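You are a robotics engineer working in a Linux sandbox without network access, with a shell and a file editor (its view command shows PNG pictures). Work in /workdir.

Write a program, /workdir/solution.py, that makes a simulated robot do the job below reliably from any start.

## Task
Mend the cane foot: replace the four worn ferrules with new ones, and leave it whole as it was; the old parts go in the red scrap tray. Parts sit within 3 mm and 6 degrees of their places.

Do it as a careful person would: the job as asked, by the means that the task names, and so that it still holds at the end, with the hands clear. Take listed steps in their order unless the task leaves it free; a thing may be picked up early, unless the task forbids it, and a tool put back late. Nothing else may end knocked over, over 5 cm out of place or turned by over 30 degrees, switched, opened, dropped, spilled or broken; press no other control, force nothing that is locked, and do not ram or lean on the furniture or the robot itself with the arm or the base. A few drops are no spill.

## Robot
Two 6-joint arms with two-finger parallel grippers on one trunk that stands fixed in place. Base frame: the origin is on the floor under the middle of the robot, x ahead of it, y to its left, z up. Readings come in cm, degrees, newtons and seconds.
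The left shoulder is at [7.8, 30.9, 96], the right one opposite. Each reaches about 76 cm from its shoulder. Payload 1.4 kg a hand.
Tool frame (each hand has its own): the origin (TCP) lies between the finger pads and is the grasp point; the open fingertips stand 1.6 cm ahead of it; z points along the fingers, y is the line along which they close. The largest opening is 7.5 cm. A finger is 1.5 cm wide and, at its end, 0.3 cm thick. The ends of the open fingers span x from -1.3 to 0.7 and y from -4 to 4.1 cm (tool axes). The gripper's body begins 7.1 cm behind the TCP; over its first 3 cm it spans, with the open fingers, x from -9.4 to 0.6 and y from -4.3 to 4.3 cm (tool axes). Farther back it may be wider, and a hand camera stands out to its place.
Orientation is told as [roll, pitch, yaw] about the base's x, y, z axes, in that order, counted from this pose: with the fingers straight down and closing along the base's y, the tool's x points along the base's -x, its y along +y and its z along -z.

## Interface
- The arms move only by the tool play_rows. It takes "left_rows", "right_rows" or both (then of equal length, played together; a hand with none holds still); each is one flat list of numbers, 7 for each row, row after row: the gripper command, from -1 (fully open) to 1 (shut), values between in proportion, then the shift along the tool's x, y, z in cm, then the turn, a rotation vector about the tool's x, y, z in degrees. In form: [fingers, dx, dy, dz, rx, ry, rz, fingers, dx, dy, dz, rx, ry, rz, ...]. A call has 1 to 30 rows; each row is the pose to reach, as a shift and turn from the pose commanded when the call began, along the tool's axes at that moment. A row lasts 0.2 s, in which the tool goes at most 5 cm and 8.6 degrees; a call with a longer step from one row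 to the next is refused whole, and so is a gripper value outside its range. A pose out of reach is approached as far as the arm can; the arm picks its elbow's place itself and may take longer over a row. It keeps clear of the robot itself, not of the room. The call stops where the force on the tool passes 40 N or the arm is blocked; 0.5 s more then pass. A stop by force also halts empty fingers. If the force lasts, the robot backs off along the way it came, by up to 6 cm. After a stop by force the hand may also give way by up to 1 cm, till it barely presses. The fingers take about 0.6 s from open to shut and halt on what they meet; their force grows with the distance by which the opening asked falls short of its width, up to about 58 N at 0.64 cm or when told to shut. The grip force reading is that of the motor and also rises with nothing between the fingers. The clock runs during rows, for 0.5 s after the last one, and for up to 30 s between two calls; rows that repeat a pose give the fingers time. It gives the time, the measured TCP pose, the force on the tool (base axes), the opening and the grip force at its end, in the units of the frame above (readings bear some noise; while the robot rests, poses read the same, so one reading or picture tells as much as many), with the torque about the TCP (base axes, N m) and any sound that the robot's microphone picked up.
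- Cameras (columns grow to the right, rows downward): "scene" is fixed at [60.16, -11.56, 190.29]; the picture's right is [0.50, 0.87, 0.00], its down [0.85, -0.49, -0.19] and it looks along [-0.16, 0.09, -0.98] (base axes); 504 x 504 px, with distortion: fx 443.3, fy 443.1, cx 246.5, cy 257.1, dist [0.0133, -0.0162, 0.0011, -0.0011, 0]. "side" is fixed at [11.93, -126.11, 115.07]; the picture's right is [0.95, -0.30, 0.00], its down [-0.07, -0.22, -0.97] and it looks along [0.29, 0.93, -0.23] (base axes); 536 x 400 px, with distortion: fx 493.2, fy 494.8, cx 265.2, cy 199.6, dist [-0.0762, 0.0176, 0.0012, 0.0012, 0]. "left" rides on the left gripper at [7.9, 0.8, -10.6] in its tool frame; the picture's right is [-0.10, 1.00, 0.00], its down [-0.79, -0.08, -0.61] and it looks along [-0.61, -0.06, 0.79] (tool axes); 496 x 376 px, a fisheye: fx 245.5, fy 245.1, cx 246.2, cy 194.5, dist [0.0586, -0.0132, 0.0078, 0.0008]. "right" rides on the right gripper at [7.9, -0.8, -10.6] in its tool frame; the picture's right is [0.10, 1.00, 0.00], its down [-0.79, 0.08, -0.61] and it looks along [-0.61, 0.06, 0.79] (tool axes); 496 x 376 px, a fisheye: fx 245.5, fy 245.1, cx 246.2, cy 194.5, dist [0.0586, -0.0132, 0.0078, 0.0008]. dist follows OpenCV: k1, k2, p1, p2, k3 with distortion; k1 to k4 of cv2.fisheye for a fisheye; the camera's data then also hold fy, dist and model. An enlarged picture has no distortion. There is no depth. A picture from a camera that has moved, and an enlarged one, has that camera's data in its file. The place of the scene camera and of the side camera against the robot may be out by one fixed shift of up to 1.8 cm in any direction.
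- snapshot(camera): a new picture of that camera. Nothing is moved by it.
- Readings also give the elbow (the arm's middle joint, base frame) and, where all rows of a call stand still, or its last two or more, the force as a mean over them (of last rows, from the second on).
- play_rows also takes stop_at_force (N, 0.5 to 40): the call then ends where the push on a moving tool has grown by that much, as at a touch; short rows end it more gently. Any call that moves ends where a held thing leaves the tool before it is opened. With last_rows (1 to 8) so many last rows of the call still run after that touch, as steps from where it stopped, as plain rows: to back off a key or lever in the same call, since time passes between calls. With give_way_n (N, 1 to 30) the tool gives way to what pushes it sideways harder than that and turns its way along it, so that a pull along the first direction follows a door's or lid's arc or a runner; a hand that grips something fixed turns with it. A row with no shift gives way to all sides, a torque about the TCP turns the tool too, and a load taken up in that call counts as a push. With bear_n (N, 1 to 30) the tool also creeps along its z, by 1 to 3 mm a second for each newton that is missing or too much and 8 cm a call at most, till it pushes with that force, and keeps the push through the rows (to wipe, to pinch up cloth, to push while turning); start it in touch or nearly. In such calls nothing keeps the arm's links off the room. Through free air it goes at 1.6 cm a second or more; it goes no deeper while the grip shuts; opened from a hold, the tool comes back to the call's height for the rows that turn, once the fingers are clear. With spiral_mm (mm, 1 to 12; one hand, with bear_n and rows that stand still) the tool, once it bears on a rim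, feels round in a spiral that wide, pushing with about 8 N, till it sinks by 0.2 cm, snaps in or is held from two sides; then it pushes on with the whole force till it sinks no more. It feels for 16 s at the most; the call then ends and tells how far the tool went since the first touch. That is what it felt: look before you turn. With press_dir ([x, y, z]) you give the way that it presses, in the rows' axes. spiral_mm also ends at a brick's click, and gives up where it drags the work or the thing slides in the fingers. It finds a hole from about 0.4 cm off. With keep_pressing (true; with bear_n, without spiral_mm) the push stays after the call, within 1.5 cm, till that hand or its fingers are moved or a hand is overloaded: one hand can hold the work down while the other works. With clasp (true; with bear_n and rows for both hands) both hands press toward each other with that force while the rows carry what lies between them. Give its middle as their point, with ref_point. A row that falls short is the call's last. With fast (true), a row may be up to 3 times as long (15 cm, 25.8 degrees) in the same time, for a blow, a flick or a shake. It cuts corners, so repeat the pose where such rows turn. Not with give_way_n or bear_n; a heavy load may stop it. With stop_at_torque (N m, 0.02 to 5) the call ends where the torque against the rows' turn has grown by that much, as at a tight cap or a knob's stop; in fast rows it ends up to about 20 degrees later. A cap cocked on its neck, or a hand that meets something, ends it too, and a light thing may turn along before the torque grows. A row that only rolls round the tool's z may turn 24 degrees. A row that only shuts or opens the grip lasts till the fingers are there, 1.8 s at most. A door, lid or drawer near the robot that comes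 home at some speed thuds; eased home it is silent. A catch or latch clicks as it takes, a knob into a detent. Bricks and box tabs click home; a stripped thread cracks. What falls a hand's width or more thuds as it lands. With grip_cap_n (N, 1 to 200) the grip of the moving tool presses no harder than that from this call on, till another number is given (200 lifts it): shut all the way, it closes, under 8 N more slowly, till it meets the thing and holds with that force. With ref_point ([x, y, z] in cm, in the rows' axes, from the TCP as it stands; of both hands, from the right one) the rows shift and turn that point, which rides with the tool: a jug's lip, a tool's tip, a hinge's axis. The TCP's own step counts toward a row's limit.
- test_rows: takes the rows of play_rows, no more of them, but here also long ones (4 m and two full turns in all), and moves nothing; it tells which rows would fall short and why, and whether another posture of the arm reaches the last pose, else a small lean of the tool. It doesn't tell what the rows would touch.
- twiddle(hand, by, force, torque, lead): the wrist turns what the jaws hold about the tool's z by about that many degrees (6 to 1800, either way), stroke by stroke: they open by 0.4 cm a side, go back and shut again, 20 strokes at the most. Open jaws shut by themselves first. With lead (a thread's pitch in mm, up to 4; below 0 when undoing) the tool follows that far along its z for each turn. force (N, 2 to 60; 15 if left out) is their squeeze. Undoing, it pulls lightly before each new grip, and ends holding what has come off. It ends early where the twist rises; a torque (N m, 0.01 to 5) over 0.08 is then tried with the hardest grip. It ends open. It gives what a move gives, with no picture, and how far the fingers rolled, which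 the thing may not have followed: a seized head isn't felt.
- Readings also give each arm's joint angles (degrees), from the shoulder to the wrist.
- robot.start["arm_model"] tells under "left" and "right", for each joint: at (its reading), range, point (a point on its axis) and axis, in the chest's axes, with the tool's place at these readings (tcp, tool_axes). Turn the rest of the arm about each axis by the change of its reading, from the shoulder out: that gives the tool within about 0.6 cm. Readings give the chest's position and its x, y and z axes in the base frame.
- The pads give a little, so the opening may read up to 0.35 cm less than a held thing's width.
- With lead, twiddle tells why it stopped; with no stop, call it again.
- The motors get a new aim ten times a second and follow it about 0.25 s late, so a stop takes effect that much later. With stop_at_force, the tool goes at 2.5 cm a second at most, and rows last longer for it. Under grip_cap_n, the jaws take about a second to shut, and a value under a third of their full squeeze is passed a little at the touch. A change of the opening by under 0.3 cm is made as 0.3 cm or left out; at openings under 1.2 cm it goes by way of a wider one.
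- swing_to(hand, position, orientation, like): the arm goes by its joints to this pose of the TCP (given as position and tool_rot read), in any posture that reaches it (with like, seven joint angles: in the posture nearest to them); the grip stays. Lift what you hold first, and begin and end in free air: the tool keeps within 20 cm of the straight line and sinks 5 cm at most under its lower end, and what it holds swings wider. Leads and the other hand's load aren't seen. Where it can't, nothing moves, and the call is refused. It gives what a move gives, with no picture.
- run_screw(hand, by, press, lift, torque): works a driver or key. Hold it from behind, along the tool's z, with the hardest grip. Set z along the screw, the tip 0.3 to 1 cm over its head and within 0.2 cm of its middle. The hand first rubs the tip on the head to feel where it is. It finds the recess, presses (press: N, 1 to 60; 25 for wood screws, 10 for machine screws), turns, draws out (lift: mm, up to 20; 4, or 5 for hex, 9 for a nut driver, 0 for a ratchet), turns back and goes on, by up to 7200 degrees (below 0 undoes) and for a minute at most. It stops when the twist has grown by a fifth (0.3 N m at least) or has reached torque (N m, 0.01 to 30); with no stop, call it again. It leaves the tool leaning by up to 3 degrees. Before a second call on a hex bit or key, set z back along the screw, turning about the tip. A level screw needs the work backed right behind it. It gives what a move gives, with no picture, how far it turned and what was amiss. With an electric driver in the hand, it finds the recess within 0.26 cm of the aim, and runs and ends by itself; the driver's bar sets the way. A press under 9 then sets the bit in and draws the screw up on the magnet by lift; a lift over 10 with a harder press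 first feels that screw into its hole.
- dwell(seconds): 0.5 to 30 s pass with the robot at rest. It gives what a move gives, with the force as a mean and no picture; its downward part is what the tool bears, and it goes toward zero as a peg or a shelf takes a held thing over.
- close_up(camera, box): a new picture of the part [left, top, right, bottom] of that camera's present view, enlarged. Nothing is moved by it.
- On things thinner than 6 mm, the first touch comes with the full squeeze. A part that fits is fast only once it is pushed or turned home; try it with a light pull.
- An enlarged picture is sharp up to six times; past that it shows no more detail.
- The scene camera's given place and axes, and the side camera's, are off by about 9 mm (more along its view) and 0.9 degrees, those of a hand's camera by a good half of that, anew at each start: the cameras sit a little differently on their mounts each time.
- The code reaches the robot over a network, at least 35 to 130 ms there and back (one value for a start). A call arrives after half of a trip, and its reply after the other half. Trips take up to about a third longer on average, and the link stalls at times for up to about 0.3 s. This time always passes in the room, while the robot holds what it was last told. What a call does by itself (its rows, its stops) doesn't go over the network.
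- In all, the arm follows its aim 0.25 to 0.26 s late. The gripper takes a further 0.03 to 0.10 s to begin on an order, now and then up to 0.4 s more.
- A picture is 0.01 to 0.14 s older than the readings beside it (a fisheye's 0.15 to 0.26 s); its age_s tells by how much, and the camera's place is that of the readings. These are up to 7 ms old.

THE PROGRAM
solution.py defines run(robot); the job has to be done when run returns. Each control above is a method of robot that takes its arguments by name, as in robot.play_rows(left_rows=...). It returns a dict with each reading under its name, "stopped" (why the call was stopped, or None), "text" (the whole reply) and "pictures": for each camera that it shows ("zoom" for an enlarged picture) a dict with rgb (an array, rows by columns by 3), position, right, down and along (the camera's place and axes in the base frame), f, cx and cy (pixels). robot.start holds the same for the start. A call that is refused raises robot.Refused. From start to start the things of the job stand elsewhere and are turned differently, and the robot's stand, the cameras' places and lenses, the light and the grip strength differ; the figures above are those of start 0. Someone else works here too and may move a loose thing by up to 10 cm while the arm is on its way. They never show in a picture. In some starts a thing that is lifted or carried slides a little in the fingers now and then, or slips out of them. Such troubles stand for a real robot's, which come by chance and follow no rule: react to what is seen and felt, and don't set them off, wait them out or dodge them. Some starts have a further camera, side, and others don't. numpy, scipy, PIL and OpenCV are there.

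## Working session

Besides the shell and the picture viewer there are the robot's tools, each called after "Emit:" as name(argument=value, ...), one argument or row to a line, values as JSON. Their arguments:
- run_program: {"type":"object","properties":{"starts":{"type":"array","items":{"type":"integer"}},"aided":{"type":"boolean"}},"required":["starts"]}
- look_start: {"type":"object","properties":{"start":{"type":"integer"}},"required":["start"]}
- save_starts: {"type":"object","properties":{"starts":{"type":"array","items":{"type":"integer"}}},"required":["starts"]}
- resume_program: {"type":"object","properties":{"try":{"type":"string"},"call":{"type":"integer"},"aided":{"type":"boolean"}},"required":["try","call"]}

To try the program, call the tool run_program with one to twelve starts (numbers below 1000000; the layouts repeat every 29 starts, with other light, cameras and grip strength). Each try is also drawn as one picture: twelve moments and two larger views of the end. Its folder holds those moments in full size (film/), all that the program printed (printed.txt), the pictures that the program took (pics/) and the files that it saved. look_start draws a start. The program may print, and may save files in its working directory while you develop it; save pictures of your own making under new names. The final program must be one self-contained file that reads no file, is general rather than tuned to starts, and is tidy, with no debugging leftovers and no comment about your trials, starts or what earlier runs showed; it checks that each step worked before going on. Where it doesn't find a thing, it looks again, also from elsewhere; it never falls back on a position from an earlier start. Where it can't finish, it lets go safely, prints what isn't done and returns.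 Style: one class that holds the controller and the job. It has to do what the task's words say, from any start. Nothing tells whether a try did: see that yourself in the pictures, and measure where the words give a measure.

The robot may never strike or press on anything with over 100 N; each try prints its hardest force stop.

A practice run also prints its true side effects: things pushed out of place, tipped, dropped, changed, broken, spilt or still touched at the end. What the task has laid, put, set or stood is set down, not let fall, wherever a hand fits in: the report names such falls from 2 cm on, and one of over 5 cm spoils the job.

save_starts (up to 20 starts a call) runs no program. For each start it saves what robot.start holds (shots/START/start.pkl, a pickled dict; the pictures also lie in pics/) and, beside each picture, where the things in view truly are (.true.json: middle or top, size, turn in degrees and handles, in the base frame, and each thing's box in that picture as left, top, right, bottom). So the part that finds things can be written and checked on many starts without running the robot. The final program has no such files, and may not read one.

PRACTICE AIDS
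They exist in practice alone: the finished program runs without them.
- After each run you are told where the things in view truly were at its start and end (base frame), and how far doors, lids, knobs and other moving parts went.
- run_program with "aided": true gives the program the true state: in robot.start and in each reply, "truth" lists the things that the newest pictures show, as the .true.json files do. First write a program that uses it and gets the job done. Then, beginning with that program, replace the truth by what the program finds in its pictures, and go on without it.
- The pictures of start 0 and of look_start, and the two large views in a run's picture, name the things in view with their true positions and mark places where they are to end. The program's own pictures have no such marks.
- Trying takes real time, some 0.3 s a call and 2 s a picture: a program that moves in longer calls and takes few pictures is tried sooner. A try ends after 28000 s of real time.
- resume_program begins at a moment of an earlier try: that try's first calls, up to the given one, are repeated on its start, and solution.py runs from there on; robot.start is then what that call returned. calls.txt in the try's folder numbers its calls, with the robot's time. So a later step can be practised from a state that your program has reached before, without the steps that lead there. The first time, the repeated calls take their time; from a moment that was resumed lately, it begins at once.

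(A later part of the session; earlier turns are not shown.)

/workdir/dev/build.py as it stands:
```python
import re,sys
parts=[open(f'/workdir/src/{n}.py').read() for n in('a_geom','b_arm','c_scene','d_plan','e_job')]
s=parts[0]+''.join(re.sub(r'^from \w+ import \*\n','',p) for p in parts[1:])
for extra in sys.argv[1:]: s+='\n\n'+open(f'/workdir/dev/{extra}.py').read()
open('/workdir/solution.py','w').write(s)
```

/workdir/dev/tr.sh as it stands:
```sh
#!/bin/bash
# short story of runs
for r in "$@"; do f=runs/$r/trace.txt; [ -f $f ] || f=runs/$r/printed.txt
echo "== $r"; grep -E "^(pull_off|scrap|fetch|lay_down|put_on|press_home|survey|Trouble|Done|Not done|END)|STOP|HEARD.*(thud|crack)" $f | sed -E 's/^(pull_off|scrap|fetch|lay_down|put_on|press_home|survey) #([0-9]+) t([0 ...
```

```bash
cd /workdir; sed -n 66,112p runs/035_start64/trace.txt | cut -c1-220; echo ......; sed -n 108,135p runs/035_start86/trace.txt | cut -c1-220; echo .....;  sed -n 80,110p runs/026_start44/trace.txt | cut -c1-220; dev/tr.sh 026_start44 | fold -w 220
```

```text
    54 t99 r at [ 65.6  -35.02  84.31] t 39 az 9 miss [ 0.16 -0.02 -0.23] F [1.4, -0.4, -3.3] w 4.2
seize #54 t99 [ 42.67 -14.91  84.33]
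    55 t102 r at [ 42.28 -15.02  90.51] t 12 az 22 miss [-0.04  0.03 -0.04] F [-0.1, -0.4, 3.2] w 7.49
      fit#56 ferrule 0.83 at [ 43.14 -13.9   84.5 ] d [0.48 1.01 0.17] axis [-0.06  0.01  1.  ]
    57 t105 r at [ 42.81 -14.06  88.73] t 15 az 22 miss [ 0.08 -0.03  0.03] F [-0.5, 0.3, 3.3] w 4.8
    58 t107 r at [ 42.72 -14.09  85.68] t 14 az 22 miss [-0.01 -0.06 -0.02] F [-1.0, -0.2, 2.4] w 4.8 touch
pull_off #59 t109 [ 42.67 -14.91  84.33] [-0.11  0.    1.27]
    60 t111 r at [ 42.75 -13.95  85.92] t 15 az 23 miss [-2.65 -1.04 -4.25] F [0.1, 0.8, -11.1] w 3.05 touch
      STOP 62 stopped in row 8 (right hand): the held thing left the tool; the commanded pose is now the measured one ['heard: pop, thud, thud']
    62 t114 r at [ 46.72 -12.4   92.67] t 28 az 22 miss [1.32 0.51 2.5 ] F [0.1, -0.3, -1.1] w 0.0 touch
    63 t116 r at [ 42.6  -14.06  92.55] t 14 az 23 miss [-0.1  -0.09 -0.12] F [-7.0, -2.9, -1.5] w 0.0 touch
Trouble: a ferrule has slipped out of the right hand
recover #63 t116
survey #65 t118
    66 t122 r at [ 21.16 -45.1  102.87] t 18 az -44 miss [-0.17  0.2   0.29] F [3.7, -1.2, 3.1] w 4.97
      tray#67 namespace(pos=array([ 62.3 , -37.72,  73.93]), yaw=np.float64(1.5944297857851035), share=0.8799249530956847)
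      loose#68 0.95 at [48.63 43.65 74.91] d [ 0.29 -0.02 -0.53] axis [-0.69  0.71  0.14]
      loose#68 0.94 at [48.41 35.91 75.32] d [ 0.08 -0.09 -0.11] axis [-0.97 -0.21  0.15]
      loose#69 0.94 at [49.2  23.59 74.88] d [ 0.2  -0.08 -0.56] axis [-0.89  0.43  0.14]
      loose#70 0.92 at [51.7  -0.22 74.89] d [-0.3  -0.22 -0.55] axis [0.99 0.06 0.14]
      loose#71 0.82 at [59.99  3.94 75.12] d [-0.01 -0.06 -0.31] axis [-0.7   0.69  0.16]
      loose#72 0.95 at [ 62.09 -39.4   75.06] d [-0.91 -0.06 -0.37] axis [0.01 0.01 1.  ]
      loose#72 0.95 at [ 66.62 -35.25  75.25] d [-1.05 -0.25 -0.19] axis [0.   0.01 1.  ]
      loose#73 0.57 at [46.61 51.97 76.03] d [0.28 1.31 0.6 ] axis [-0.1   0.98  0.14]
   loose [([48.6, 43.4, 75.4], 'new'), ([48.4, 35.9, 75.4], 'new'), ([49.2, 23.4, 75.4], 'new'), ([51.7, -0.3, 75.4], 'new'), ([60.0, 3.9, 75.4], 'worn'), ([62.0, -39.2, 75.9], 'worn'), ([66.5, -35.1, 75.9], 'worn'), ([5
seize #73 t122 [ 42.67 -14.91  84.33]
    74 t132 r at [ 42.16 -14.75  90.34] t 11 az 22 miss [-0.16  0.3  -0.21] F [-7.3, -3.0, -0.2] w 7.46
      fit#75 ferrule 0.24 at [ 42.95 -14.85  83.55] d [-0.19 -0.94 -0.95] axis [0.07 0.01 1.  ]
      fit#75 rod 0.51 at [ 43.   -13.94  85.1 ] d [-0.14 -0.04 -0.2 ] axis [-0.08 -0.    1.  ]
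Trouble: no ferrule is to be seen on a leg
recover #75 t132
survey #76 t134
    77 t137 r at [ 21.26 -45.62 102.76] t 19 az -45 miss [-0.07 -0.32  0.18] F [3.6, -2.0, 3.2] w 7.46
      tray#78 namespace(pos=array([ 62.31, -37.7 ,  73.93]), yaw=np.float64(1.5950084097106285), share=0.8836772983114447)
      loose#79 0.94 at [48.41 35.92 75.3 ] d [ 0.08 -0.08 -0.13] axis [-0.97 -0.21  0.15]
      loose#79 0.95 at [48.63 43.64 74.92] d [ 0.3  -0.03 -0.51] axis [-0.69  0.71  0.14]
      loose#80 0.94 at [49.21 23.59 74.87] d [ 0.54 -0.07 -0.56] axis [-0.89  0.43  0.14]
      loose#81 0.92 at [51.7  -0.22 74.87] d [-0.3  -0.22 -0.57] axis [0.99 0.06 0.14]
      loose#82 0.82 at [59.99  3.94 75.12] d [-0.01 -0.06 -0.32] axis [-0.7   0.69  0.16]
      loose#83 0.95 at [ 62.08 -39.39  75.12] d [-0.92 -0.05 -0.31] axis [0.   0.01 1.  ]
      loose#83 0.94 at [ 66.62 -35.25  75.23] d [-1.05 -0.25 -0.2 ] axis [0.   0.01 1.  ]
      loose#84 0.58 at [46.61 51.98 76.03] d [0.28 1.32 0.6 ] axis [-0.09  0.98  0.15]
   loose [([48.4, 35.9, 75.4], 'new'), ([48.6, 43.4, 75.4], 'new'), ([49.2, 23.4, 75.4], 'new'), ([51.7, -0.3, 75.4], 'new'), ([60.0, 3.9, 75.4], 'worn'), ([62.0, -39.2, 75.9], 'worn'), ([66.5, -35.2, 75.9], 'worn'), ([5
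fetch #84 t137 [59.97  3.88 75.43]
plan_pick #84 t137 [59.97  3.88 75.43]
   -> right hold [-0.2  0.   0.9] [-0.1   0.99 -0.1 ] cpu 2.3
    85 t152 r at [59.2   3.33 80.7 ] t 44 az 45 miss [-0.23  0.01 -0.23] F [0.7, -0.1, 2.9] w 7.46
......
fetch #84 t146 [ 46.33 -28.33  75.51] [ 38.31 -39.98  84.45]
plan_pick #84 t146 [ 46.33 -28.33  75.51] [ 38.31 -39.98  84.45]
   -> right hold [0.6  0.   1.37] [-0.77 -0.   -0.64] cpu 5.8
    85 t158 r at [ 46.08 -27.21  81.21] t -32 az 100 miss [-0.04 -0.1  -0.15] F [-6.0, -4.1, 1.1] w 7.49
      loose#86 0.81 at [ 45.9  -27.32  74.6 ] d [-0.43  1.01 -0.91] axis [-0.16  0.97  0.2 ]
    87 t161 r at [ 45.61 -26.11  78.66] t -29 az 99 miss [-0.1   0.04  0.14] F [0.1, 2.1, 3.0] w 4.8
    88 t163 r at [ 45.83 -26.04  75.58] t -29 az 100 miss [0.12 0.11 0.06] F [-5.6, -1.2, 2.7] w 4.8 touch
      STOP 91 stopped in row 5 (right hand): the held thing left the tool; the commanded pose is now the measured one []
Trouble: the right arm was stopped in row 5 (right hand): the held thing left the tool; the commanded pose is now the measured one
recover #91 t168
    95 t174 r at [ 46.22 -25.84  85.13] t -28 az 100 miss [0.19 0.02 0.33] F [0.3, -0.4, -2.8] w 4.99 touch
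survey #95 t174
    96 t179 r at [ 21.45 -45.41 102.96] t 20 az -45 miss [ 0.13 -0.11  0.37] F [3.6, -1.8, 3.6] w 4.99
      tray#97 namespace(pos=array([ 50.66, -69.76,  74.05]), yaw=np.float64(3.1158046509985704), share=0.8387096774193549)
      loose#98 0.93 at [58.22 18.18 75.19] d [-0.11 -0.15 -0.36] axis [-0.17  0.98  0.14]
      loose#99 0.92 at [50.67 -7.96 75.22] d [ 0.01  0.37 -0.32] axis [ 0.35 -0.93  0.13]
      loose#100 0.91 at [ 41.7  -19.35  75.21] d [ 0.04  0.31 -0.33] axis [-0.18 -0.97  0.14]
      loose#100 0.90 at [ 37.24 -18.06  75.18] d [-0.1  -0.06 -0.37] axis [-0.81  0.57  0.13]
      loose#101 0.91 at [ 51.27 -71.49  75.53] d [-0.06  0.18 -0.02] axis [-0.    0.02  1.  ]
   loose [([58.3, 18.1, 75.5], 'new'), ([50.7, -8.0, 75.5], 'new'), ([41.8, -19.4, 75.5], 'new'), ([37.3, -18.1, 75.5], 'new'), ([51.4, -71.2, 76.1], 'worn'), ([47.4, -66.9, 76.1], 'worn'), ([44.2, -70.9, 76.7], 'worn'),
fetch #101 t179 [ 41.77 -19.36  75.52] [ 38.31 -39.98  84.45]
plan_pick #101 t179 [ 41.77 -19.36  75.52] [ 38.31 -39.98  84.45]
   -> right hold [0.6  0.   1.37] [-0.77 -0.   -0.64] cpu 6.4
    102 t193 r at [ 41.46 -20.8   81.13] t -31 az -100 miss [-0.09 -0.22 -0.24] F [0.3, -1.8, 3.0] w 7.49
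      loose#103 0.80 at [ 41.37 -18.93  75.36] d [-0.4   0.43 -0.15] axis [-0.19 -0.97  0.16]
    104 t196 r at [ 41.13 -20.09  79.14] t -31 az -101 miss [ 0.    0.04 -0.1 ] F [0.6, 1.3, 3.4] w 4.77
    105 t198 r at [ 40.95 -20.19  76.28] t -31 az -101 miss [-0.18 -0.06  0.04] F [-1.0, -0.3, 5.4] w 4.77 touch
    107 t201 r at [ 41.25 -20.26  81.03] t -31 az -101 miss [-0.01 -0.02 -0.19] F [-0.9, 1.0, -3.8] w 3.01
.....
      HEARD 66 None ['heard: pop']
    66 t100 l at [50.28 20.9  90.36] t 16 az -8 miss [-0.15  0.   -0.  ] F [-1.6, 0.8, 2.2] w 3.07 touch
    67 t102 l at [48.46 21.26 91.71] t 10 az -8 miss [-0.07 -0.18  0.13] F [-8.1, 1.7, -1.4] w 3.07 touch
scrap #67 t102
lay_down #67 t102
    68 t107 l at [40.06  2.1  79.95] t 3 az -9 miss [-0.42  0.1  -0.31] F [-5.2, 5.0, 1.4] w 3.07
    69 t108 l at [40.78  1.71 77.39] t 4 az -9 miss [ 0.3  -0.29  0.33] F [-1.1, 1.6, 1.6] w 3.07 touch
      HEARD 70 None ['heard: thud, thud']
      HEARD 71 None ['heard: thud']
    71 t111 l at [40.74  1.79 83.06] t 4 az -8 miss [-0.08  0.09 -0.27] F [-0.3, 1.3, -3.2] w 4.19
seize #71 t111 [40.24 13.05 84.24]
    72 t114 l at [40.23 13.17 90.69] t 12 az -30 miss [ 0.31 -0.06  0.23] F [1.0, -0.7, 2.5] w 7.47
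      fit#73 ferrule 0.83 at [40.18 12.95 84.21] d [-0.07 -0.09 -0.03] axis [0.06 0.02 1.  ]
    74 t116 l at [40.15 13.16 88.65] t 10 az -30 miss [ 0.22 -0.01  0.21] F [1.2, 0.8, 3.4] w 4.77
    75 t118 l at [39.88 13.14 88.45] t 10 az -30 miss [-0.05 -0.03  0.01] F [-1.6, 1.6, 2.2] w 4.77
    76 t120 l at [39.97 13.06 85.6 ] t 10 az -30 miss [ 0.04 -0.11  0.16] F [0.1, 0.2, 2.8] w 4.77 touch
pull_off #77 t122 [40.24 13.05 84.24] [-0.11  0.    1.27]
      HEARD 78 None ['heard: pop']
    78 t124 l at [41.64 12.12 89.16] t 16 az -30 miss [ 0.02  0.04 -0.06] F [1.3, 0.6, 3.4] w 3.07 touch
    79 t126 l at [39.9  13.11 91.24] t 9 az -30 miss [-0.03  0.01 -0.17] F [-5.6, 3.8, -1.5] w 3.07 touch
scrap #79 t126
lay_down #79 t126
    80 t130 l at [46.63 -4.33 80.26] t 23 az -27 miss [-0.16  0.09  0.1 ] F [-7.1, 7.5, 1.2] w 3.07
    81 t132 l at [46.89 -4.57 77.23] t 23 az -27 miss [ 0.1  -0.15  0.27] F [-0.3, 0.6, 2.5] w 3.07 touch
      HEARD 82 None ['heard: thud, thud']
      HEARD 83 None ['heard: thud, thud']
    83 t135 l at [46.88 -4.42 82.81] t 23 az -27 miss [-0.03  0.15 -0.33] F [-1.0, 2.4, -3.6] w 4.15
survey #83 t135
    84 t140 l at [ 21.31  45.28 103.16] t 19 az 45 miss [ 0.01 -0.02  0.6 ] F [3.0, 0.9, 3.4] w 4.15
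      tray#85 namespace(pos=array([68.85, -0.05, 73.84]), yaw=np.float64(0.7896357611738303), share=0.8972477064220183)
      loose#86 0.95 at [29.06 39.94 75.08] d [ 0.06 -0.06 -0.26] axis [-0.54 -0.83  0.15]
== 026_start44
pull#14 STOP 16 (left hand): the arm was blocked ['heard: pop'] scrap#17 pull#29 STOP 31 (left hand): the arm was blocked [] STOP 33 (left hand): the arm was blocked [] scrap#36 survey#41 pull#65 scrap#67 lay#67 HEARD 70
 None ['heard: thud, thud'] HEARD 71 None ['heard: thud'] pull#77 scrap#79 lay#79 HEARD 82 None ['heard: thud, thud'] HEARD 83 None ['heard: thud, thud'] survey#83 fetch#147 Trouble: a ferrule is not where it was seen su
rvey#153 fetch#217 Trouble: a ferrule is not where it was seen survey#223 fetch#278 Trouble: a ferrule is not where it was seen survey#284 fetch#344 Trouble: a ferrule is not where it was seen survey#350 fetch#407 put_on
#414 press#430 fetch#439 STOP 441 (left hand): the arm was blocked (arm near the robot's body) [] Trouble: the left arm was (left hand): the arm was blocked (arm near the robot's body) survey#443 fetch#502 Trouble: no wa
y to pick up a ferrule survey#503 fetch#565 Trouble: a ferrule is not where it was seen survey#571 fetch#634 lay#641 fetch#646 put_on#652 press#687 fetch#696 Trouble: no way to pick up a ferrule survey#698 fetch#754 Trou
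ble: a ferrule is not where it was seen survey#760 fetch#816 put_on#823 press#835 STOP 844 (left hand): the arm was blocked ['heard: snap'] fetch#846 STOP 848 (left hand): the arm was blocked (arm near the robot's body) 
[] Trouble: the left arm was (left hand): the arm was blocked (arm near the robot's body) END calls 849 t 1103 cpu 430 wall 2917 
```

```bash
cd /workdir; python dev/build.py dbg; cp solution.py /tmp/solution_036.py; rm -rf /tmp/src_036; cp -r src /tmp/src_036; (TROUBLE=1 SEED=1 nohup python dev/mock.py 15 > /tmp/a.txt 2>&1 &)
```

```text
(no output)
```

Emit:
run_program(
  starts=[3025,3026,3027,3029,3033,3035,3036,3038,3039,3040,3042,3043],
)

```text
start 3025: the program ran to its end; ended at 533 s after 245 calls; force stops 0; side effects: none; picture: runs/036_start3025/film.png
truly, at the start (base frame, cm): new ferrule middle [58.5, 32.3, 76.6], turned -92.0 degrees; new ferrule middle [47.3, 19.7, 75.4], turned 76.0 degrees; new ferrule middle [52.1, 22.3, 75.4], turned 177.0 degrees; new ferrule middle [53.7, 6.3, 75.4], turned 174.0 degrees; worn ferrule middle [42.5, -14.5, 84.4], turned -90.0 degrees; worn ferrule middle [54.5, -14.5, 84.4], turned -90.0 degrees; worn ferrule middle [42.5, -31.5, 84.4], turned -90.0 degrees; worn ferrule middle [54.5, -31.5, 84.4], turned -90.0 degrees; red scrap tray top [60.3, -38.1, 74.4], turned 65.0 degrees
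truly, at the end (base frame, cm): new ferrule middle [54.5, -14.5, 84.4], turned 175.0 degrees; new ferrule middle [42.5, -14.5, 84.4], turned -137.0 degrees; new ferrule middle [54.5, -31.5, 84.4], turned 171.0 degrees; new ferrule middle [42.5, -31.5, 84.4], turned 174.0 degrees; worn ferrule middle [66.1, -42.0, 76.4], turned -104.0 degrees; worn ferrule middle [64.6, -37.6, 76.4], turned -95.0 degrees; worn ferrule middle [54.1, -37.5, 76.4], turned -87.0 degrees; worn ferrule middle [60.0, -39.6, 76.4], turned -86.0 degrees; red scrap tray top [60.7, -38.1, 74.4], turned 65.0 degrees
END calls 245 t 530 cpu 70 wall 841

start 3026: the program ran to its end; ended at 532 s after 246 calls; force stops 0; side effects: none; picture: runs/036_start3026/film.png
truly, at the start (base frame, cm): new ferrule middle [41.3, 26.4, 75.4], turned -121.0 degrees; new ferrule middle [55.5, 27.6, 75.4], turned -180.0 degrees; new ferrule middle [59.8, 45.7, 75.4], turned 66.0 degrees; new ferrule middle [54.9, 11.9, 75.4], turned 84.0 degrees; worn ferrule middle [42.5, -9.5, 84.4], turned -90.0 degrees; worn ferrule middle [54.5, -9.5, 84.4], turned -90.0 degrees; worn ferrule middle [42.5, -26.5, 84.4], turned -90.0 degrees; worn ferrule middle [54.5, -26.5, 84.4], turned -90.0 degrees; red scrap tray top [55.7, -33.0, 74.4], turned -79.0 degrees; peg board middle [50.2, 40.9, 75.3], turned -108.0 degrees; scrap tray middle [55.7, -33.0, 75.7], turned -79.0 degrees
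truly, at the end (base frame, cm): new ferrule middle [42.5, -9.5, 84.4], turned 150.0 degrees; new ferrule middle [54.5, -26.5, 84.4], turned -177.0 degrees; new ferrule middle [54.5, -9.5, 84.4], turned -173.0 degrees; new ferrule middle [42.5, -26.5, 84.4], turned -96.0 degrees; worn ferrule middle [51.2, -29.7, 76.4], turned -77.0 degrees; worn ferrule middle [54.1, -34.9, 76.4], turned -86.0 degrees; worn ferrule middle [50.1, -34.2, 76.4], turned -92.0 degrees; worn ferrule middle [60.2, -33.7, 76.4], turned -92.0 degrees; red scrap tray top [55.8, -33.0, 74.4], turned -79.0 degrees; peg board middle [50.2, 40.9, 75.3], turned -108.0 degrees; scrap tray middle [55.8, -33.0, 75.7], turned -79.0 degrees
Trouble: something holds the right arm back; END calls 246 t 530 cpu 71 wall 829

start 3027: the program ran to its end; ended at 486 s after 227 calls; force stops 0; side effects: none; picture: runs/036_start3027/film.png
truly, at the start (base frame, cm): new ferrule middle [35.5, -17.8, 75.4], turned -87.0 degrees; new ferrule middle [45.8, 19.5, 75.4], turned 73.0 degrees; new ferrule middle [58.4, 4.1, 75.4], turned 112.0 degrees; new ferrule middle [47.1, 2.8, 76.6], turned 99.0 degrees; worn ferrule middle [37.5, -39.5, 84.4], turned -90.0 degrees; worn ferrule middle [49.5, -39.5, 84.4], turned -90.0 degrees; worn ferrule middle [37.5, -56.5, 84.4], turned -90.0 degrees; worn ferrule middle [49.5, -56.5, 84.4], turned -90.0 degrees; red scrap tray top [48.0, -69.5, 74.4], turned -90.0 degrees; peg board middle [47.0, 5.8, 75.3], turned -82.0 degrees; scrap tray middle [48.0, -69.5, 75.7], turned -90.0 degrees
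truly, at the end (base frame, cm): new ferrule middle [37.5, -39.5, 84.4], turned -148.0 degrees; new ferrule middle [49.5, -56.5, 84.4], turned 179.0 degrees; new ferrule middle [49.5, -39.5, 84.4], turned 179.0 degrees; new ferrule middle [37.5, -56.5, 84.4], turned 120.0 degrees; worn ferrule middle [41.1, -63.8, 76.4], turned -100.0 degrees; worn ferrule middle [49.3, -68.2, 76.4], turned -81.0 degrees; worn ferrule middle [41.7, -71.6, 76.4], turned -55.0 degrees; worn ferrule middle [44.3, -67.6, 76.4], turned -85.0 degrees; red scrap tray top [48.2, -69.4, 74.4], turned -91.0 degrees
Trouble: a ferrule has shifted in the fingers; END calls 227 t 484 cpu 74 wall 848

start 3029: the program ran to its end; ended at 485 s after 229 calls; force stops 0; side effects: none; picture: runs/036_start3029/film.png
truly, at the start (base frame, cm): new ferrule middle [51.1, 3.0, 75.4], turned -137.0 degrees; new ferrule middle [53.8, 22.7, 75.4], turned 117.0 degrees; new ferrule middle [45.4, 25.7, 75.4], turned 58.0 degrees; new ferrule middle [61.4, 5.5, 75.4], turned 8.0 degrees; worn ferrule middle [42.5, -14.5, 84.4], turned -90.0 degrees; worn ferrule middle [54.5, -14.5, 84.4], turned -90.0 degrees; worn ferrule middle [42.5, -31.5, 84.4], turned -90.0 degrees; worn ferrule middle [54.5, -31.5, 84.4], turned -90.0 degrees; red scrap tray top [56.5, -39.1, 74.4], turned -45.0 degrees; peg board middle [49.2, 34.5, 75.3], turned -81.0 degrees; scrap tray middle [56.5, -39.1, 75.7], turned -45.0 degrees
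truly, at the end (base frame, cm): new ferrule middle [42.5, -31.5, 84.4], turned 168.0 degrees; new ferrule middle [54.5, -31.5, 84.4], turned -167.0 degrees; new ferrule middle [54.5, -14.5, 84.4], turned -150.0 degrees; new ferrule middle [42.5, -14.5, 84.4], turned -118.0 degrees; worn ferrule middle [61.0, -34.6, 76.4], turned -110.0 degrees; worn ferrule middle [59.3, -40.8, 76.4], turned -87.0 degrees; worn ferrule middle [49.9, -40.7, 76.4], turned -88.0 degrees; worn ferrule middle [55.5, -43.0, 76.4], turned -88.0 degrees; red scrap tray top [56.6, -39.1, 74.4], turned -45.0 degrees; peg board middle [49.2, 34.5, 75.3], turned -81.0 degrees
END calls 229 t 485 cpu 60 wall 760

start 3033: the program ran to its end; ended at 767 s after 403 calls; force stops 0; side effects: quad worn was dropped, not set down; picture: runs/036_start3033/film.png
truly, at the start (base frame, cm): new ferrule middle [52.8, 45.1, 75.4], turned 165.0 degrees; new ferrule middle [51.1, 18.7, 75.4], turned 168.0 degrees; new ferrule middle [44.8, 43.2, 75.4], turned 132.0 degrees; new ferrule middle [42.8, 20.9, 75.4], turned 58.0 degrees; worn ferrule middle [42.5, -14.5, 84.4], turned -90.0 degrees; worn ferrule middle [54.5, -14.5, 84.4], turned -90.0 degrees; worn ferrule middle [42.5, -31.5, 84.4], turned -90.0 degrees; worn ferrule middle [54.5, -31.5, 84.4], turned -90.0 degrees; red scrap tray top [59.2, -39.1, 74.4], turned 86.0 degrees; peg board middle [48.9, 32.4, 75.3], turned -70.0 degrees
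truly, at the end (base frame, cm): new ferrule middle [54.5, -14.5, 84.4], turned -126.0 degrees; new ferrule middle [42.5, -31.5, 84.4], turned -149.0 degrees; new ferrule middle [54.5, -31.5, 84.4], turned 26.0 degrees; new ferrule middle [42.5, -14.5, 84.4], turned -152.0 degrees; worn ferrule middle [61.4, -37.9, 76.4], turned -121.0 degrees; worn ferrule middle [76.1, -7.1, 76.0], turned -99.0 degrees; worn ferrule middle [52.0, -40.1, 76.4], turned -93.0 degrees; worn ferrule middle [57.5, -40.5, 76.4], turned -94.0 degrees; red scrap tray top [59.2, -39.1, 74.4], turned 86.0 degrees; peg board middle [48.9, 32.4, 75.3], turned -70.0 degrees
Trouble: a ferrule has slipped out of the right hand; Trouble: no ferrule is to be seen on a leg; Trouble: a ferrule has shifted in the fingers; END calls 403 t 767 cpu 162 wall 1317

start 3035: the program ran to its end; ended at 511 s after 240 calls; force stops 0; side effects: none; picture: runs/036_start3035/film.png
truly, at the start (base frame, cm): new ferrule middle [41.1, 20.4, 75.4], turned 131.0 degrees; new ferrule middle [57.2, 38.0, 75.4], turned 25.0 degrees; new ferrule middle [62.2, 24.9, 75.4], turned 108.0 degrees; new ferrule middle [47.3, 44.2, 75.4], turned 150.0 degrees; worn ferrule middle [42.5, -14.5, 84.4], turned -90.0 degrees; worn ferrule middle [54.5, -14.5, 84.4], turned -90.0 degrees; worn ferrule middle [42.5, -31.5, 84.4], turned -90.0 degrees; worn ferrule middle [54.5, -31.5, 84.4], turned -90.0 degrees; red scrap tray top [53.8, -41.5, 74.4], turned -104.0 degrees; peg board middle [49.2, 32.8, 75.3], turned -86.0 degrees; scrap tray middle [53.8, -41.5, 75.7], turned -104.0 degrees
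truly, at the end (base frame, cm): new ferrule middle [42.5, -31.5, 84.4], turned 135.0 degrees; new ferrule middle [54.5, -31.5, 84.4], turned 95.0 degrees; new ferrule middle [42.5, -14.5, 84.4], turned -138.0 degrees; new ferrule middle [54.5, -14.5, 84.4], turned -153.0 degrees; worn ferrule middle [48.9, -38.5, 76.4], turned -91.0 degrees; worn ferrule middle [57.6, -42.0, 76.4], turned -87.0 degrees; worn ferrule middle [49.2, -43.6, 76.4], turned -80.0 degrees; worn ferrule middle [54.0, -40.5, 76.4], turned -95.0 degrees; red scrap tray top [53.8, -41.5, 74.4], turned -104.0 degrees; peg board middle [49.2, 32.8, 75.3], turned -86.0 degrees; scrap tray middle [53.8, -41.5, 75.7], turned -104.0 degrees
END calls 240 t 510 cpu 62 wall 808

start 3036: the program ran to its end; ended at 543 s after 245 calls; force stops 0; side effects: none; picture: runs/036_start3036/film.png
truly, at the start (base frame, cm): new ferrule middle [57.6, 16.7, 75.4], turned -77.0 degrees; new ferrule middle [55.0, 42.5, 75.4], turned 160.0 degrees; new ferrule middle [39.9, -1.5, 75.4], turned -150.0 degrees; new ferrule middle [57.1, 12.8, 75.4], turned 112.0 degrees; worn ferrule middle [42.5, -14.5, 84.4], turned -90.0 degrees; worn ferrule middle [54.5, -14.5, 84.4], turned -90.0 degrees; worn ferrule middle [42.5, -31.5, 84.4], turned -90.0 degrees; worn ferrule middle [54.5, -31.5, 84.4], turned -90.0 degrees; red scrap tray top [53.0, -44.5, 74.4], turned -90.0 degrees; peg board middle [50.2, 29.9, 75.3], turned -83.0 degrees
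truly, at the end (base frame, cm): new ferrule middle [54.5, -31.5, 84.4], turned -67.0 degrees; new ferrule middle [54.5, -14.5, 84.4], turned -137.0 degrees; new ferrule middle [42.5, -31.5, 84.4], turned -120.0 degrees; new ferrule middle [42.5, -14.5, 84.4], turned -152.0 degrees; worn ferrule middle [53.8, -41.8, 76.4], turned -84.0 degrees; worn ferrule middle [55.9, -47.3, 76.4], turned -89.0 degrees; worn ferrule middle [47.4, -42.0, 76.4], turned -88.0 degrees; worn ferrule middle [51.5, -47.4, 76.4], turned -90.0 degrees; red scrap tray top [53.0, -44.5, 74.4], turned -90.0 degrees; scrap tray middle [53.0, -44.5, 75.7], turned -90.0 degrees; peg board middle [50.2, 29.9, 75.3], turned -83.0 degrees
END calls 245 t 541 cpu 70 wall 850

start 3038: the program ran to its end; ended at 519 s after 235 calls; force stops 0; side effects: none; picture: runs/036_start3038/film.png
truly, at the start (base frame, cm): new ferrule middle [53.6, 18.9, 75.4], turned 125.0 degrees; new ferrule middle [46.8, 42.8, 75.4], turned -105.0 degrees; new ferrule middle [52.9, 9.4, 75.4], turned -150.0 degrees; new ferrule middle [63.0, 24.1, 75.4], turned 59.0 degrees; worn ferrule middle [42.5, -14.5, 84.4], turned -90.0 degrees; worn ferrule middle [54.5, -14.5, 84.4], turned -90.0 degrees; worn ferrule middle [42.5, -31.5, 84.4], turned -90.0 degrees; worn ferrule middle [54.5, -31.5, 84.4], turned -90.0 degrees; red scrap tray top [63.1, -35.6, 74.4], turned -176.0 degrees; peg board middle [50.0, 32.0, 75.3], turned -90.0 degrees
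truly, at the end (base frame, cm): new ferrule middle [42.5, -14.5, 84.4], turned -168.0 degrees; new ferrule middle [54.5, -14.5, 84.4], turned -156.0 degrees; new ferrule middle [42.5, -31.5, 84.4], turned 120.0 degrees; new ferrule middle [54.5, -31.5, 84.4], turned 157.0 degrees; worn ferrule middle [62.9, -29.0, 76.4], turned -118.0 degrees; worn ferrule middle [66.8, -33.9, 76.4], turned -85.0 degrees; worn ferrule middle [63.4, -36.9, 76.4], turned -83.0 degrees; worn ferrule middle [64.5, -42.4, 76.4], turned -73.0 degrees; red scrap tray top [63.2, -35.6, 74.4], turned -176.0 degrees; peg board middle [50.0, 32.0, 75.3], turned -90.0 degrees
END calls 235 t 518 cpu 64 wall 826

start 3039: the program ran to its end; ended at 528 s after 251 calls; force stops 0; side effects: none; picture: runs/036_start3039/film.png
truly, at the start (base frame, cm): new ferrule middle [57.4, 17.1, 75.4], turned 180.0 degrees; new ferrule middle [63.0, 4.0, 75.4], turned -80.0 degrees; new ferrule middle [45.7, 13.7, 75.4], turned -118.0 degrees; new ferrule middle [41.9, 42.7, 75.4], turned 138.0 degrees; worn ferrule middle [42.5, -14.5, 84.4], turned -90.0 degrees; worn ferrule middle [54.5, -14.5, 84.4], turned -90.0 degrees; worn ferrule middle [42.5, -31.5, 84.4], turned -90.0 degrees; worn ferrule middle [54.5, -31.5, 84.4], turned -90.0 degrees; red scrap tray top [53.0, -44.5, 74.4], turned -90.0 degrees; peg board middle [50.0, 32.0, 75.3], turned -90.0 degrees; scrap tray middle [53.0, -44.5, 75.7], turned -90.0 degrees
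truly, at the end (base frame, cm): new ferrule middle [54.5, -31.5, 84.4], turned 119.0 degrees; new ferrule middle [42.5, -31.5, 84.4], turned -154.0 degrees; new ferrule middle [42.5, -14.5, 84.4], turned -136.0 degrees; new ferrule middle [54.5, -14.5, 84.4], turned -112.0 degrees; worn ferrule middle [53.5, -46.6, 76.4], turned -75.0 degrees; worn ferrule middle [55.9, -42.7, 76.4], turned -89.0 degrees; worn ferrule middle [46.9, -45.8, 76.4], turned -85.0 degrees; worn ferrule middle [52.1, -39.8, 76.4], turned -96.0 degrees; red scrap tray top [53.2, -44.2, 74.4], turned -90.0 degrees; scrap tray middle [53.2, -44.2, 75.7], turned -90.0 degrees; peg board middle [50.0, 32.0, 75.3], turned -90.0 degrees
END calls 251 t 526 cpu 63 wall 851

start 3040: the program ran to its end; ended at 511 s after 240 calls; force stops 0; side effects: none; picture: runs/036_start3040/film.png
truly, at the start (base frame, cm): new ferrule middle [40.7, 35.7, 75.4], turned 117.0 degrees; new ferrule middle [48.4, 41.1, 75.4], turned 34.0 degrees; new ferrule middle [60.5, 26.6, 76.6], turned 175.0 degrees; new ferrule middle [66.8, 24.6, 75.4], turned 93.0 degrees; worn ferrule middle [42.5, -14.5, 84.4], turned -90.0 degrees; worn ferrule middle [54.5, -14.5, 84.4], turned -90.0 degrees; worn ferrule middle [42.5, -31.5, 84.4], turned -90.0 degrees; worn ferrule middle [54.5, -31.5, 84.4], turned -90.0 degrees; red scrap tray top [53.0, -44.5, 74.4], turned -90.0 degrees; peg board middle [59.1, 31.1, 75.3], turned -91.0 degrees
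truly, at the end (base frame, cm): new ferrule middle [54.5, -31.5, 84.4], turned 104.0 degrees; new ferrule middle [54.5, -14.5, 84.4], turned -135.0 degrees; new ferrule middle [42.5, -31.5, 84.4], turned 170.0 degrees; new ferrule middle [42.5, -14.5, 84.4], turned 156.0 degrees; worn ferrule middle [48.3, -47.2, 76.4], turned -96.0 degrees; worn ferrule middle [59.2, -41.5, 76.4], turned -97.0 degrees; worn ferrule middle [47.5, -41.0, 76.4], turned -88.0 degrees; worn ferrule middle [54.6, -44.3, 76.4], turned -85.0 degrees; red scrap tray top [53.0, -44.5, 74.4], turned -90.0 degrees; scrap tray middle [53.0, -44.5, 75.7], turned -90.0 degrees
END calls 240 t 506 cpu 64 wall 866

start 3042: the program ran to its end; ended at 497 s after 233 calls; force stops 0; side effects: none; picture: runs/036_start3042/film.png
truly, at the start (base frame, cm): new ferrule middle [52.9, 17.4, 75.4], turned 163.0 degrees; new ferrule middle [46.4, 11.3, 75.4], turned -101.0 degrees; new ferrule middle [56.3, 24.0, 75.4], turned -128.0 degrees; new ferrule middle [50.6, 41.7, 76.6], turned -163.0 degrees; worn ferrule middle [37.5, -9.5, 84.4], turned -90.0 degrees; worn ferrule middle [49.5, -9.5, 84.4], turned -90.0 degrees; worn ferrule middle [37.5, -26.5, 84.4], turned -90.0 degrees; worn ferrule middle [49.5, -26.5, 84.4], turned -90.0 degrees; red scrap tray top [48.0, -39.5, 74.4], turned -90.0 degrees; peg board middle [50.9, 36.7, 75.3], turned -84.0 degrees
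truly, at the end (base frame, cm): new ferrule middle [37.5, -9.5, 84.4], turned 148.0 degrees; new ferrule middle [37.5, -26.5, 84.4], turned 155.0 degrees; new ferrule middle [49.5, -26.5, 84.4], turned -136.0 degrees; new ferrule middle [49.5, -9.5, 84.4], turned -141.0 degrees; worn ferrule middle [53.4, -37.8, 76.4], turned -87.0 degrees; worn ferrule middle [47.7, -37.8, 76.4], turned -90.0 degrees; worn ferrule middle [43.2, -42.4, 76.4], turned -87.0 degrees; worn ferrule middle [43.3, -37.4, 76.4], turned -99.0 degrees; red scrap tray top [48.0, -39.5, 74.4], turned -90.0 degrees; scrap tray middle [48.0, -39.5, 75.7], turned -90.0 degrees; peg board middle [50.9, 36.8, 75.3], turned -84.0 degrees
END calls 233 t 495 cpu 70 wall 815

start 3043: the program ran to its end; ended at 544 s after 251 calls; force stops 0; side effects: none; picture: runs/036_start3043/film.png
truly, at the start (base frame, cm): new ferrule middle [59.0, 12.9, 75.4], turned -176.0 degrees; new ferrule middle [50.3, 39.6, 76.0], turned 117.0 degrees; new ferrule middle [51.8, 9.5, 75.4], turned 127.0 degrees; new ferrule middle [40.4, 31.7, 75.4], turned 147.0 degrees; worn ferrule middle [42.5, -14.5, 84.4], turned -90.0 degrees; worn ferrule middle [54.5, -14.5, 84.4], turned -90.0 degrees; worn ferrule middle [42.5, -31.5, 84.4], turned -90.0 degrees; worn ferrule middle [54.5, -31.5, 84.4], turned -90.0 degrees; red scrap tray top [62.0, -31.4, 74.4], turned -175.0 degrees; peg board middle [52.2, 31.4, 75.3], turned -102.0 degrees
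truly, at the end (base frame, cm): new ferrule middle [42.5, -14.5, 84.4], turned -133.0 degrees; new ferrule middle [54.5, -14.5, 84.4], turned -173.0 degrees; new ferrule middle [42.5, -31.5, 84.4], turned -119.0 degrees; new ferrule middle [54.5, -31.5, 84.4], turned -172.0 degrees; worn ferrule middle [66.3, -31.1, 76.4], turned -87.0 degrees; worn ferrule middle [60.7, -26.9, 76.4], turned -100.0 degrees; worn ferrule middle [58.0, -36.1, 76.4], turned -128.0 degrees; worn ferrule middle [63.0, -35.4, 75.8], turned -101.0 degrees; red scrap tray top [62.4, -31.4, 74.4], turned -175.0 degrees; peg board middle [52.2, 31.4, 75.3], turned -102.0 degrees
END calls 251 t 542 cpu 65 wall 841
```

```bash
cd /workdir; cat /tmp/a.txt; dev/tr.sh 036_start3033 036_start3026 036_start3027 | fold -w 220; grep -n -B12 -A32 "left the tool" runs/036_start3033/trace.txt | cut -c1-200
```

```text
15 fitted 4 scrap 3 t 418 wall 159 relays 3 gap (0.08, 'cane', 353) ['MOVED', 'SLIP', 'fall 13.4', 'SLIP', 'fall 13.7', 'SLIP', 'fall 4.7'] ['a ferrule has slipped out of the left hand', 'no ferrule is to be seen on a leg', 'the right arm was the thing left the tool', 'the left arm was the thing left the tool'] Done: four new ferrules are fitted, and the worn ones are in the scrap tray.
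== 036_start3033
pull#15 scrap#17 pull#27 scrap#30 pull#40 STOP 42 (right hand): the held thing left the tool ['heard: pop'] Trouble: a ferrule has slipped out of the right hand survey#45 Trouble: no ferrule is to be seen on a leg survey
#52 pull#99 scrap#101 survey#106 fetch#152 lay#159 fetch#163 put_on#170 press#180 fetch#189 lay#196 fetch#200 put_on#210 press#220 fetch#229 lay#236 fetch#240 put_on#251 Trouble: a ferrule has shifted in the fingers lay#
267 survey#272 fetch#312 put_on#318 press#330 fetch#339 lay#347 fetch#352 put_on#360 press#372 survey#381 Done: four new ferrules are fitted, and the worn ones are in the scrap tray. END calls 403 t 767 cpu 162 wall 1317
 
== 036_start3026
pull#14 scrap#16 pull#26 scrap#28 pull#38 scrap#40 pull#50 scrap#52 Trouble: something holds the right arm back scrap#57 survey#62 fetch#70 lay#77 fetch#81 put_on#89 press#103 fetch#112 lay#119 fetch#123 put_on#133 press
#145 fetch#155 lay#162 fetch#167 put_on#177 press#191 fetch#200 lay#207 fetch#212 put_on#222 press#234 survey#243 Done: four new ferrules are fitted, and the worn ones are in the scrap tray. END calls 246 t 530 cpu 71 wa
ll 829 
== 036_start3027
pull#13 scrap#15 pull#26 scrap#28 pull#38 scrap#40 pull#50 scrap#52 survey#57 fetch#64 put_on#70 press#80 fetch#89 put_on#95 Trouble: a ferrule has shifted in the fingers lay#100 survey#105 fetch#112 put_on#118 press#134
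 fetch#143 lay#150 fetch#155 put_on#162 press#172 fetch#181 lay#188 fetch#192 put_on#199 press#213 survey#223 Done: four new ferrules are fitted, and the worn ones are in the scrap tray. END calls 227 t 484 cpu 74 wall 8
48 
42-    30 t52 r at [ 42.68 -31.49  92.23] t 15 az -0 miss [-0.07  0.05  0.25] F [-6.5, 0.7, -2.3] w 3.08 touch
43-scrap #30 t52
44-    31 t55 r at [ 52.64 -40.68  84.12] t 14 az -3 miss [-0.07 -0.    0.4 ] F [-10.2, 3.1, -0.2] w 3.08
45-      tray moved False
46-    33 t57 r at [ 52.56 -40.66  78.09] t 13 az -3 miss [-0.15  0.02  0.57] F [1.3, 1.0, 5.1] w 3.08 touch
47-    35 t60 r at [ 52.95 -40.69  83.64] t 14 az -2 miss [ 0.02  0.04 -0.21] F [1.6, 0.7, -2.0] w 4.19
48-seize #35 t60 [ 55.15 -14.45  84.47]
49-    36 t64 r at [ 54.78 -14.21  91.07] t 24 az 15 miss [-0.05  0.33  0.46] F [-0.1, 0.1, 3.1] w 7.48
50-      fit#37 ferrule 0.77 at [ 55.02 -13.84  84.87] d [-0.13  0.62  0.41] axis [-0.04 -0.03  1.  ]
51-    38 t67 r at [ 54.61 -14.04  88.72] t 27 az 15 miss [-0.05 -0.09 -0.28] F [0.9, 1.1, 2.7] w 4.78
52-    39 t68 r at [ 54.82 -13.96  86.33] t 28 az 15 miss [ 0.16 -0.01  0.33] F [1.4, -0.4, 3.0] w 4.78 touch
53-pull_off #40 t69 [ 55.15 -14.45  84.47] [0.17 0.   1.18]
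54:      STOP 42 stopped in row 10 (right hand): the held thing left the tool; the commanded pose is now the measured one ['heard: pop']
55-    42 t73 r at [ 60.93 -12.23  99.61] t 51 az 15 miss [1.55 0.43 4.76] F [-5.9, -1.3, -3.6] w 0.0 touch
56-    43 t75 r at [ 54.81 -14.06  99.98] t 28 az 15 miss [-0.06  0.05  0.37] F [-12.0, -3.7, -6.3] w 0.0 touch
57-Trouble: a ferrule has slipped out of the right hand
58-recover #43 t75
59-survey #45 t77
60-    46 t80 r at [ 21.1  -45.17 102.73] t 18 az -45 miss [-0.22  0.14  0.16] F [3.5, -1.6, 2.2] w 4.97
61-      tray#47 namespace(pos=array([ 59.75, -39.  ,  74.07]), yaw=np.float64(3.0892942304618503), share=0.8945454545454545)
62-      loose#48 0.93 at [52.96 44.88 75.16] d [-0.04  0.55 -0.41] axis [-0.01 -0.99  0.12]
63-      loose#48 0.94 at [45.03 43.11 74.98] d [ 0.03  0.11 -0.59] axis [-0.99 -0.02  0.16]
64-      loose#49 0.90 at [51.41 18.59 75.19] d [-0.26  0.26 -0.37] axis [ 0.48 -0.87  0.13]
65-      loose#49 0.91 at [43.07 20.7  75.37] d [ 0.4   0.03 -0.19] axis [-0.98 -0.16  0.15]
66-   loose [([45.1, 42.9, 75.6], 'new'), ([53.0, 44.8, 75.5], 'new'), ([43.1, 20.7, 75.6], 'new'), ([51.4, 18.6, 75.5], 'new'), ([58.2, -40.9, 76.6], 'worn'), ([53.2, -40.7, 76.5], 'worn')] tray [ 59
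67-seize #49 t80 [ 55.15 -14.45  84.47]
68-    50 t88 r at [ 54.92 -14.43  90.65] t 24 az 15 miss [0.09 0.11 0.04] F [-9.9, -3.2, -1.9] w 7.45
69-      fit#51 ferrule 0.22 at [ 54.8  -16.11  83.52] d [-0.22 -2.27 -1.35] axis [-0.01 -0.08  1.  ]
70-      fit#51 rod 0.55 at [ 55.28 -13.77  85.21] d [ 0.26  0.07 -0.47] axis [-0.02 -0.01  1.  ]
71-Trouble: no ferrule is to be seen on a leg
72-recover #51 t88
73-survey #52 t89
74-    53 t93 r at [ 21.29 -45.24 102.65] t 18 az -45 miss [-0.03  0.07  0.08] F [4.3, -1.9, 3.1] w 7.45
75-      tray#54 namespace(pos=array([ 59.8 , -38.99,  74.07]), yaw=np.float64(3.0952741417980665), share=0.8961748633879781)
76-      loose#55 0.93 at [52.96 44.87 75.19] d [-0.04  0.54 -0.37] axis [-0.01 -0.99  0.12]
77-      loose#55 0.94 at [45.04 43.1  75.01] d [ 0.04  0.1  -0.55] axis [-0.99 -0.02  0.16]
78-      loose#56 0.90 at [51.41 18.59 75.17] d [-0.26  0.26 -0.39] axis [ 0.48 -0.87  0.13]
79-      loose#56 0.91 at [43.07 20.7  75.32] d [ 0.4   0.03 -0.25] axis [-0.98 -0.16  0.15]
80-      loose#57 0.97 at [ 58.06 -40.94  75.41] d [-0.61  0.06 -0.15] axis [0.01 0.01 1.  ]
81-      loose#57 0.96 at [ 52.48 -40.62  75.41] d [-0.86  0.05 -0.16] axis [0.01 0.02 1.  ]
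82-      loose#58 0.37 at [ 77.87 -25.05  75.8 ] d [ 1.54 -0.05  0.23] axis [ 0.93 -0.35  0.13]
83-      loose#59 0.50 at [ 48.01 -16.07  75.43] d [-1.65  0.59 -0.13] axis [-0.99 -0.04  0.1 ]
84-    60 t102 l at [ 25.3   22.91 102.2 ] t 16 az -19 miss [-1.06  0.31 -0.38] F [-0.5, 2.2, -2.3] w 7.51
85-    61 t105 r at [ 26.16 -22.71 102.07] t 17 az 20 miss [-0.2  -0.13 -0.5 ] F [0.1, -1.4, 1.1] w 7.45
86-      tray#62 namespace(pos=array([ 59.86, -39.02,  74.07]), yaw=np.float64(3.091908510171284), share=0.8963636363636364)
```

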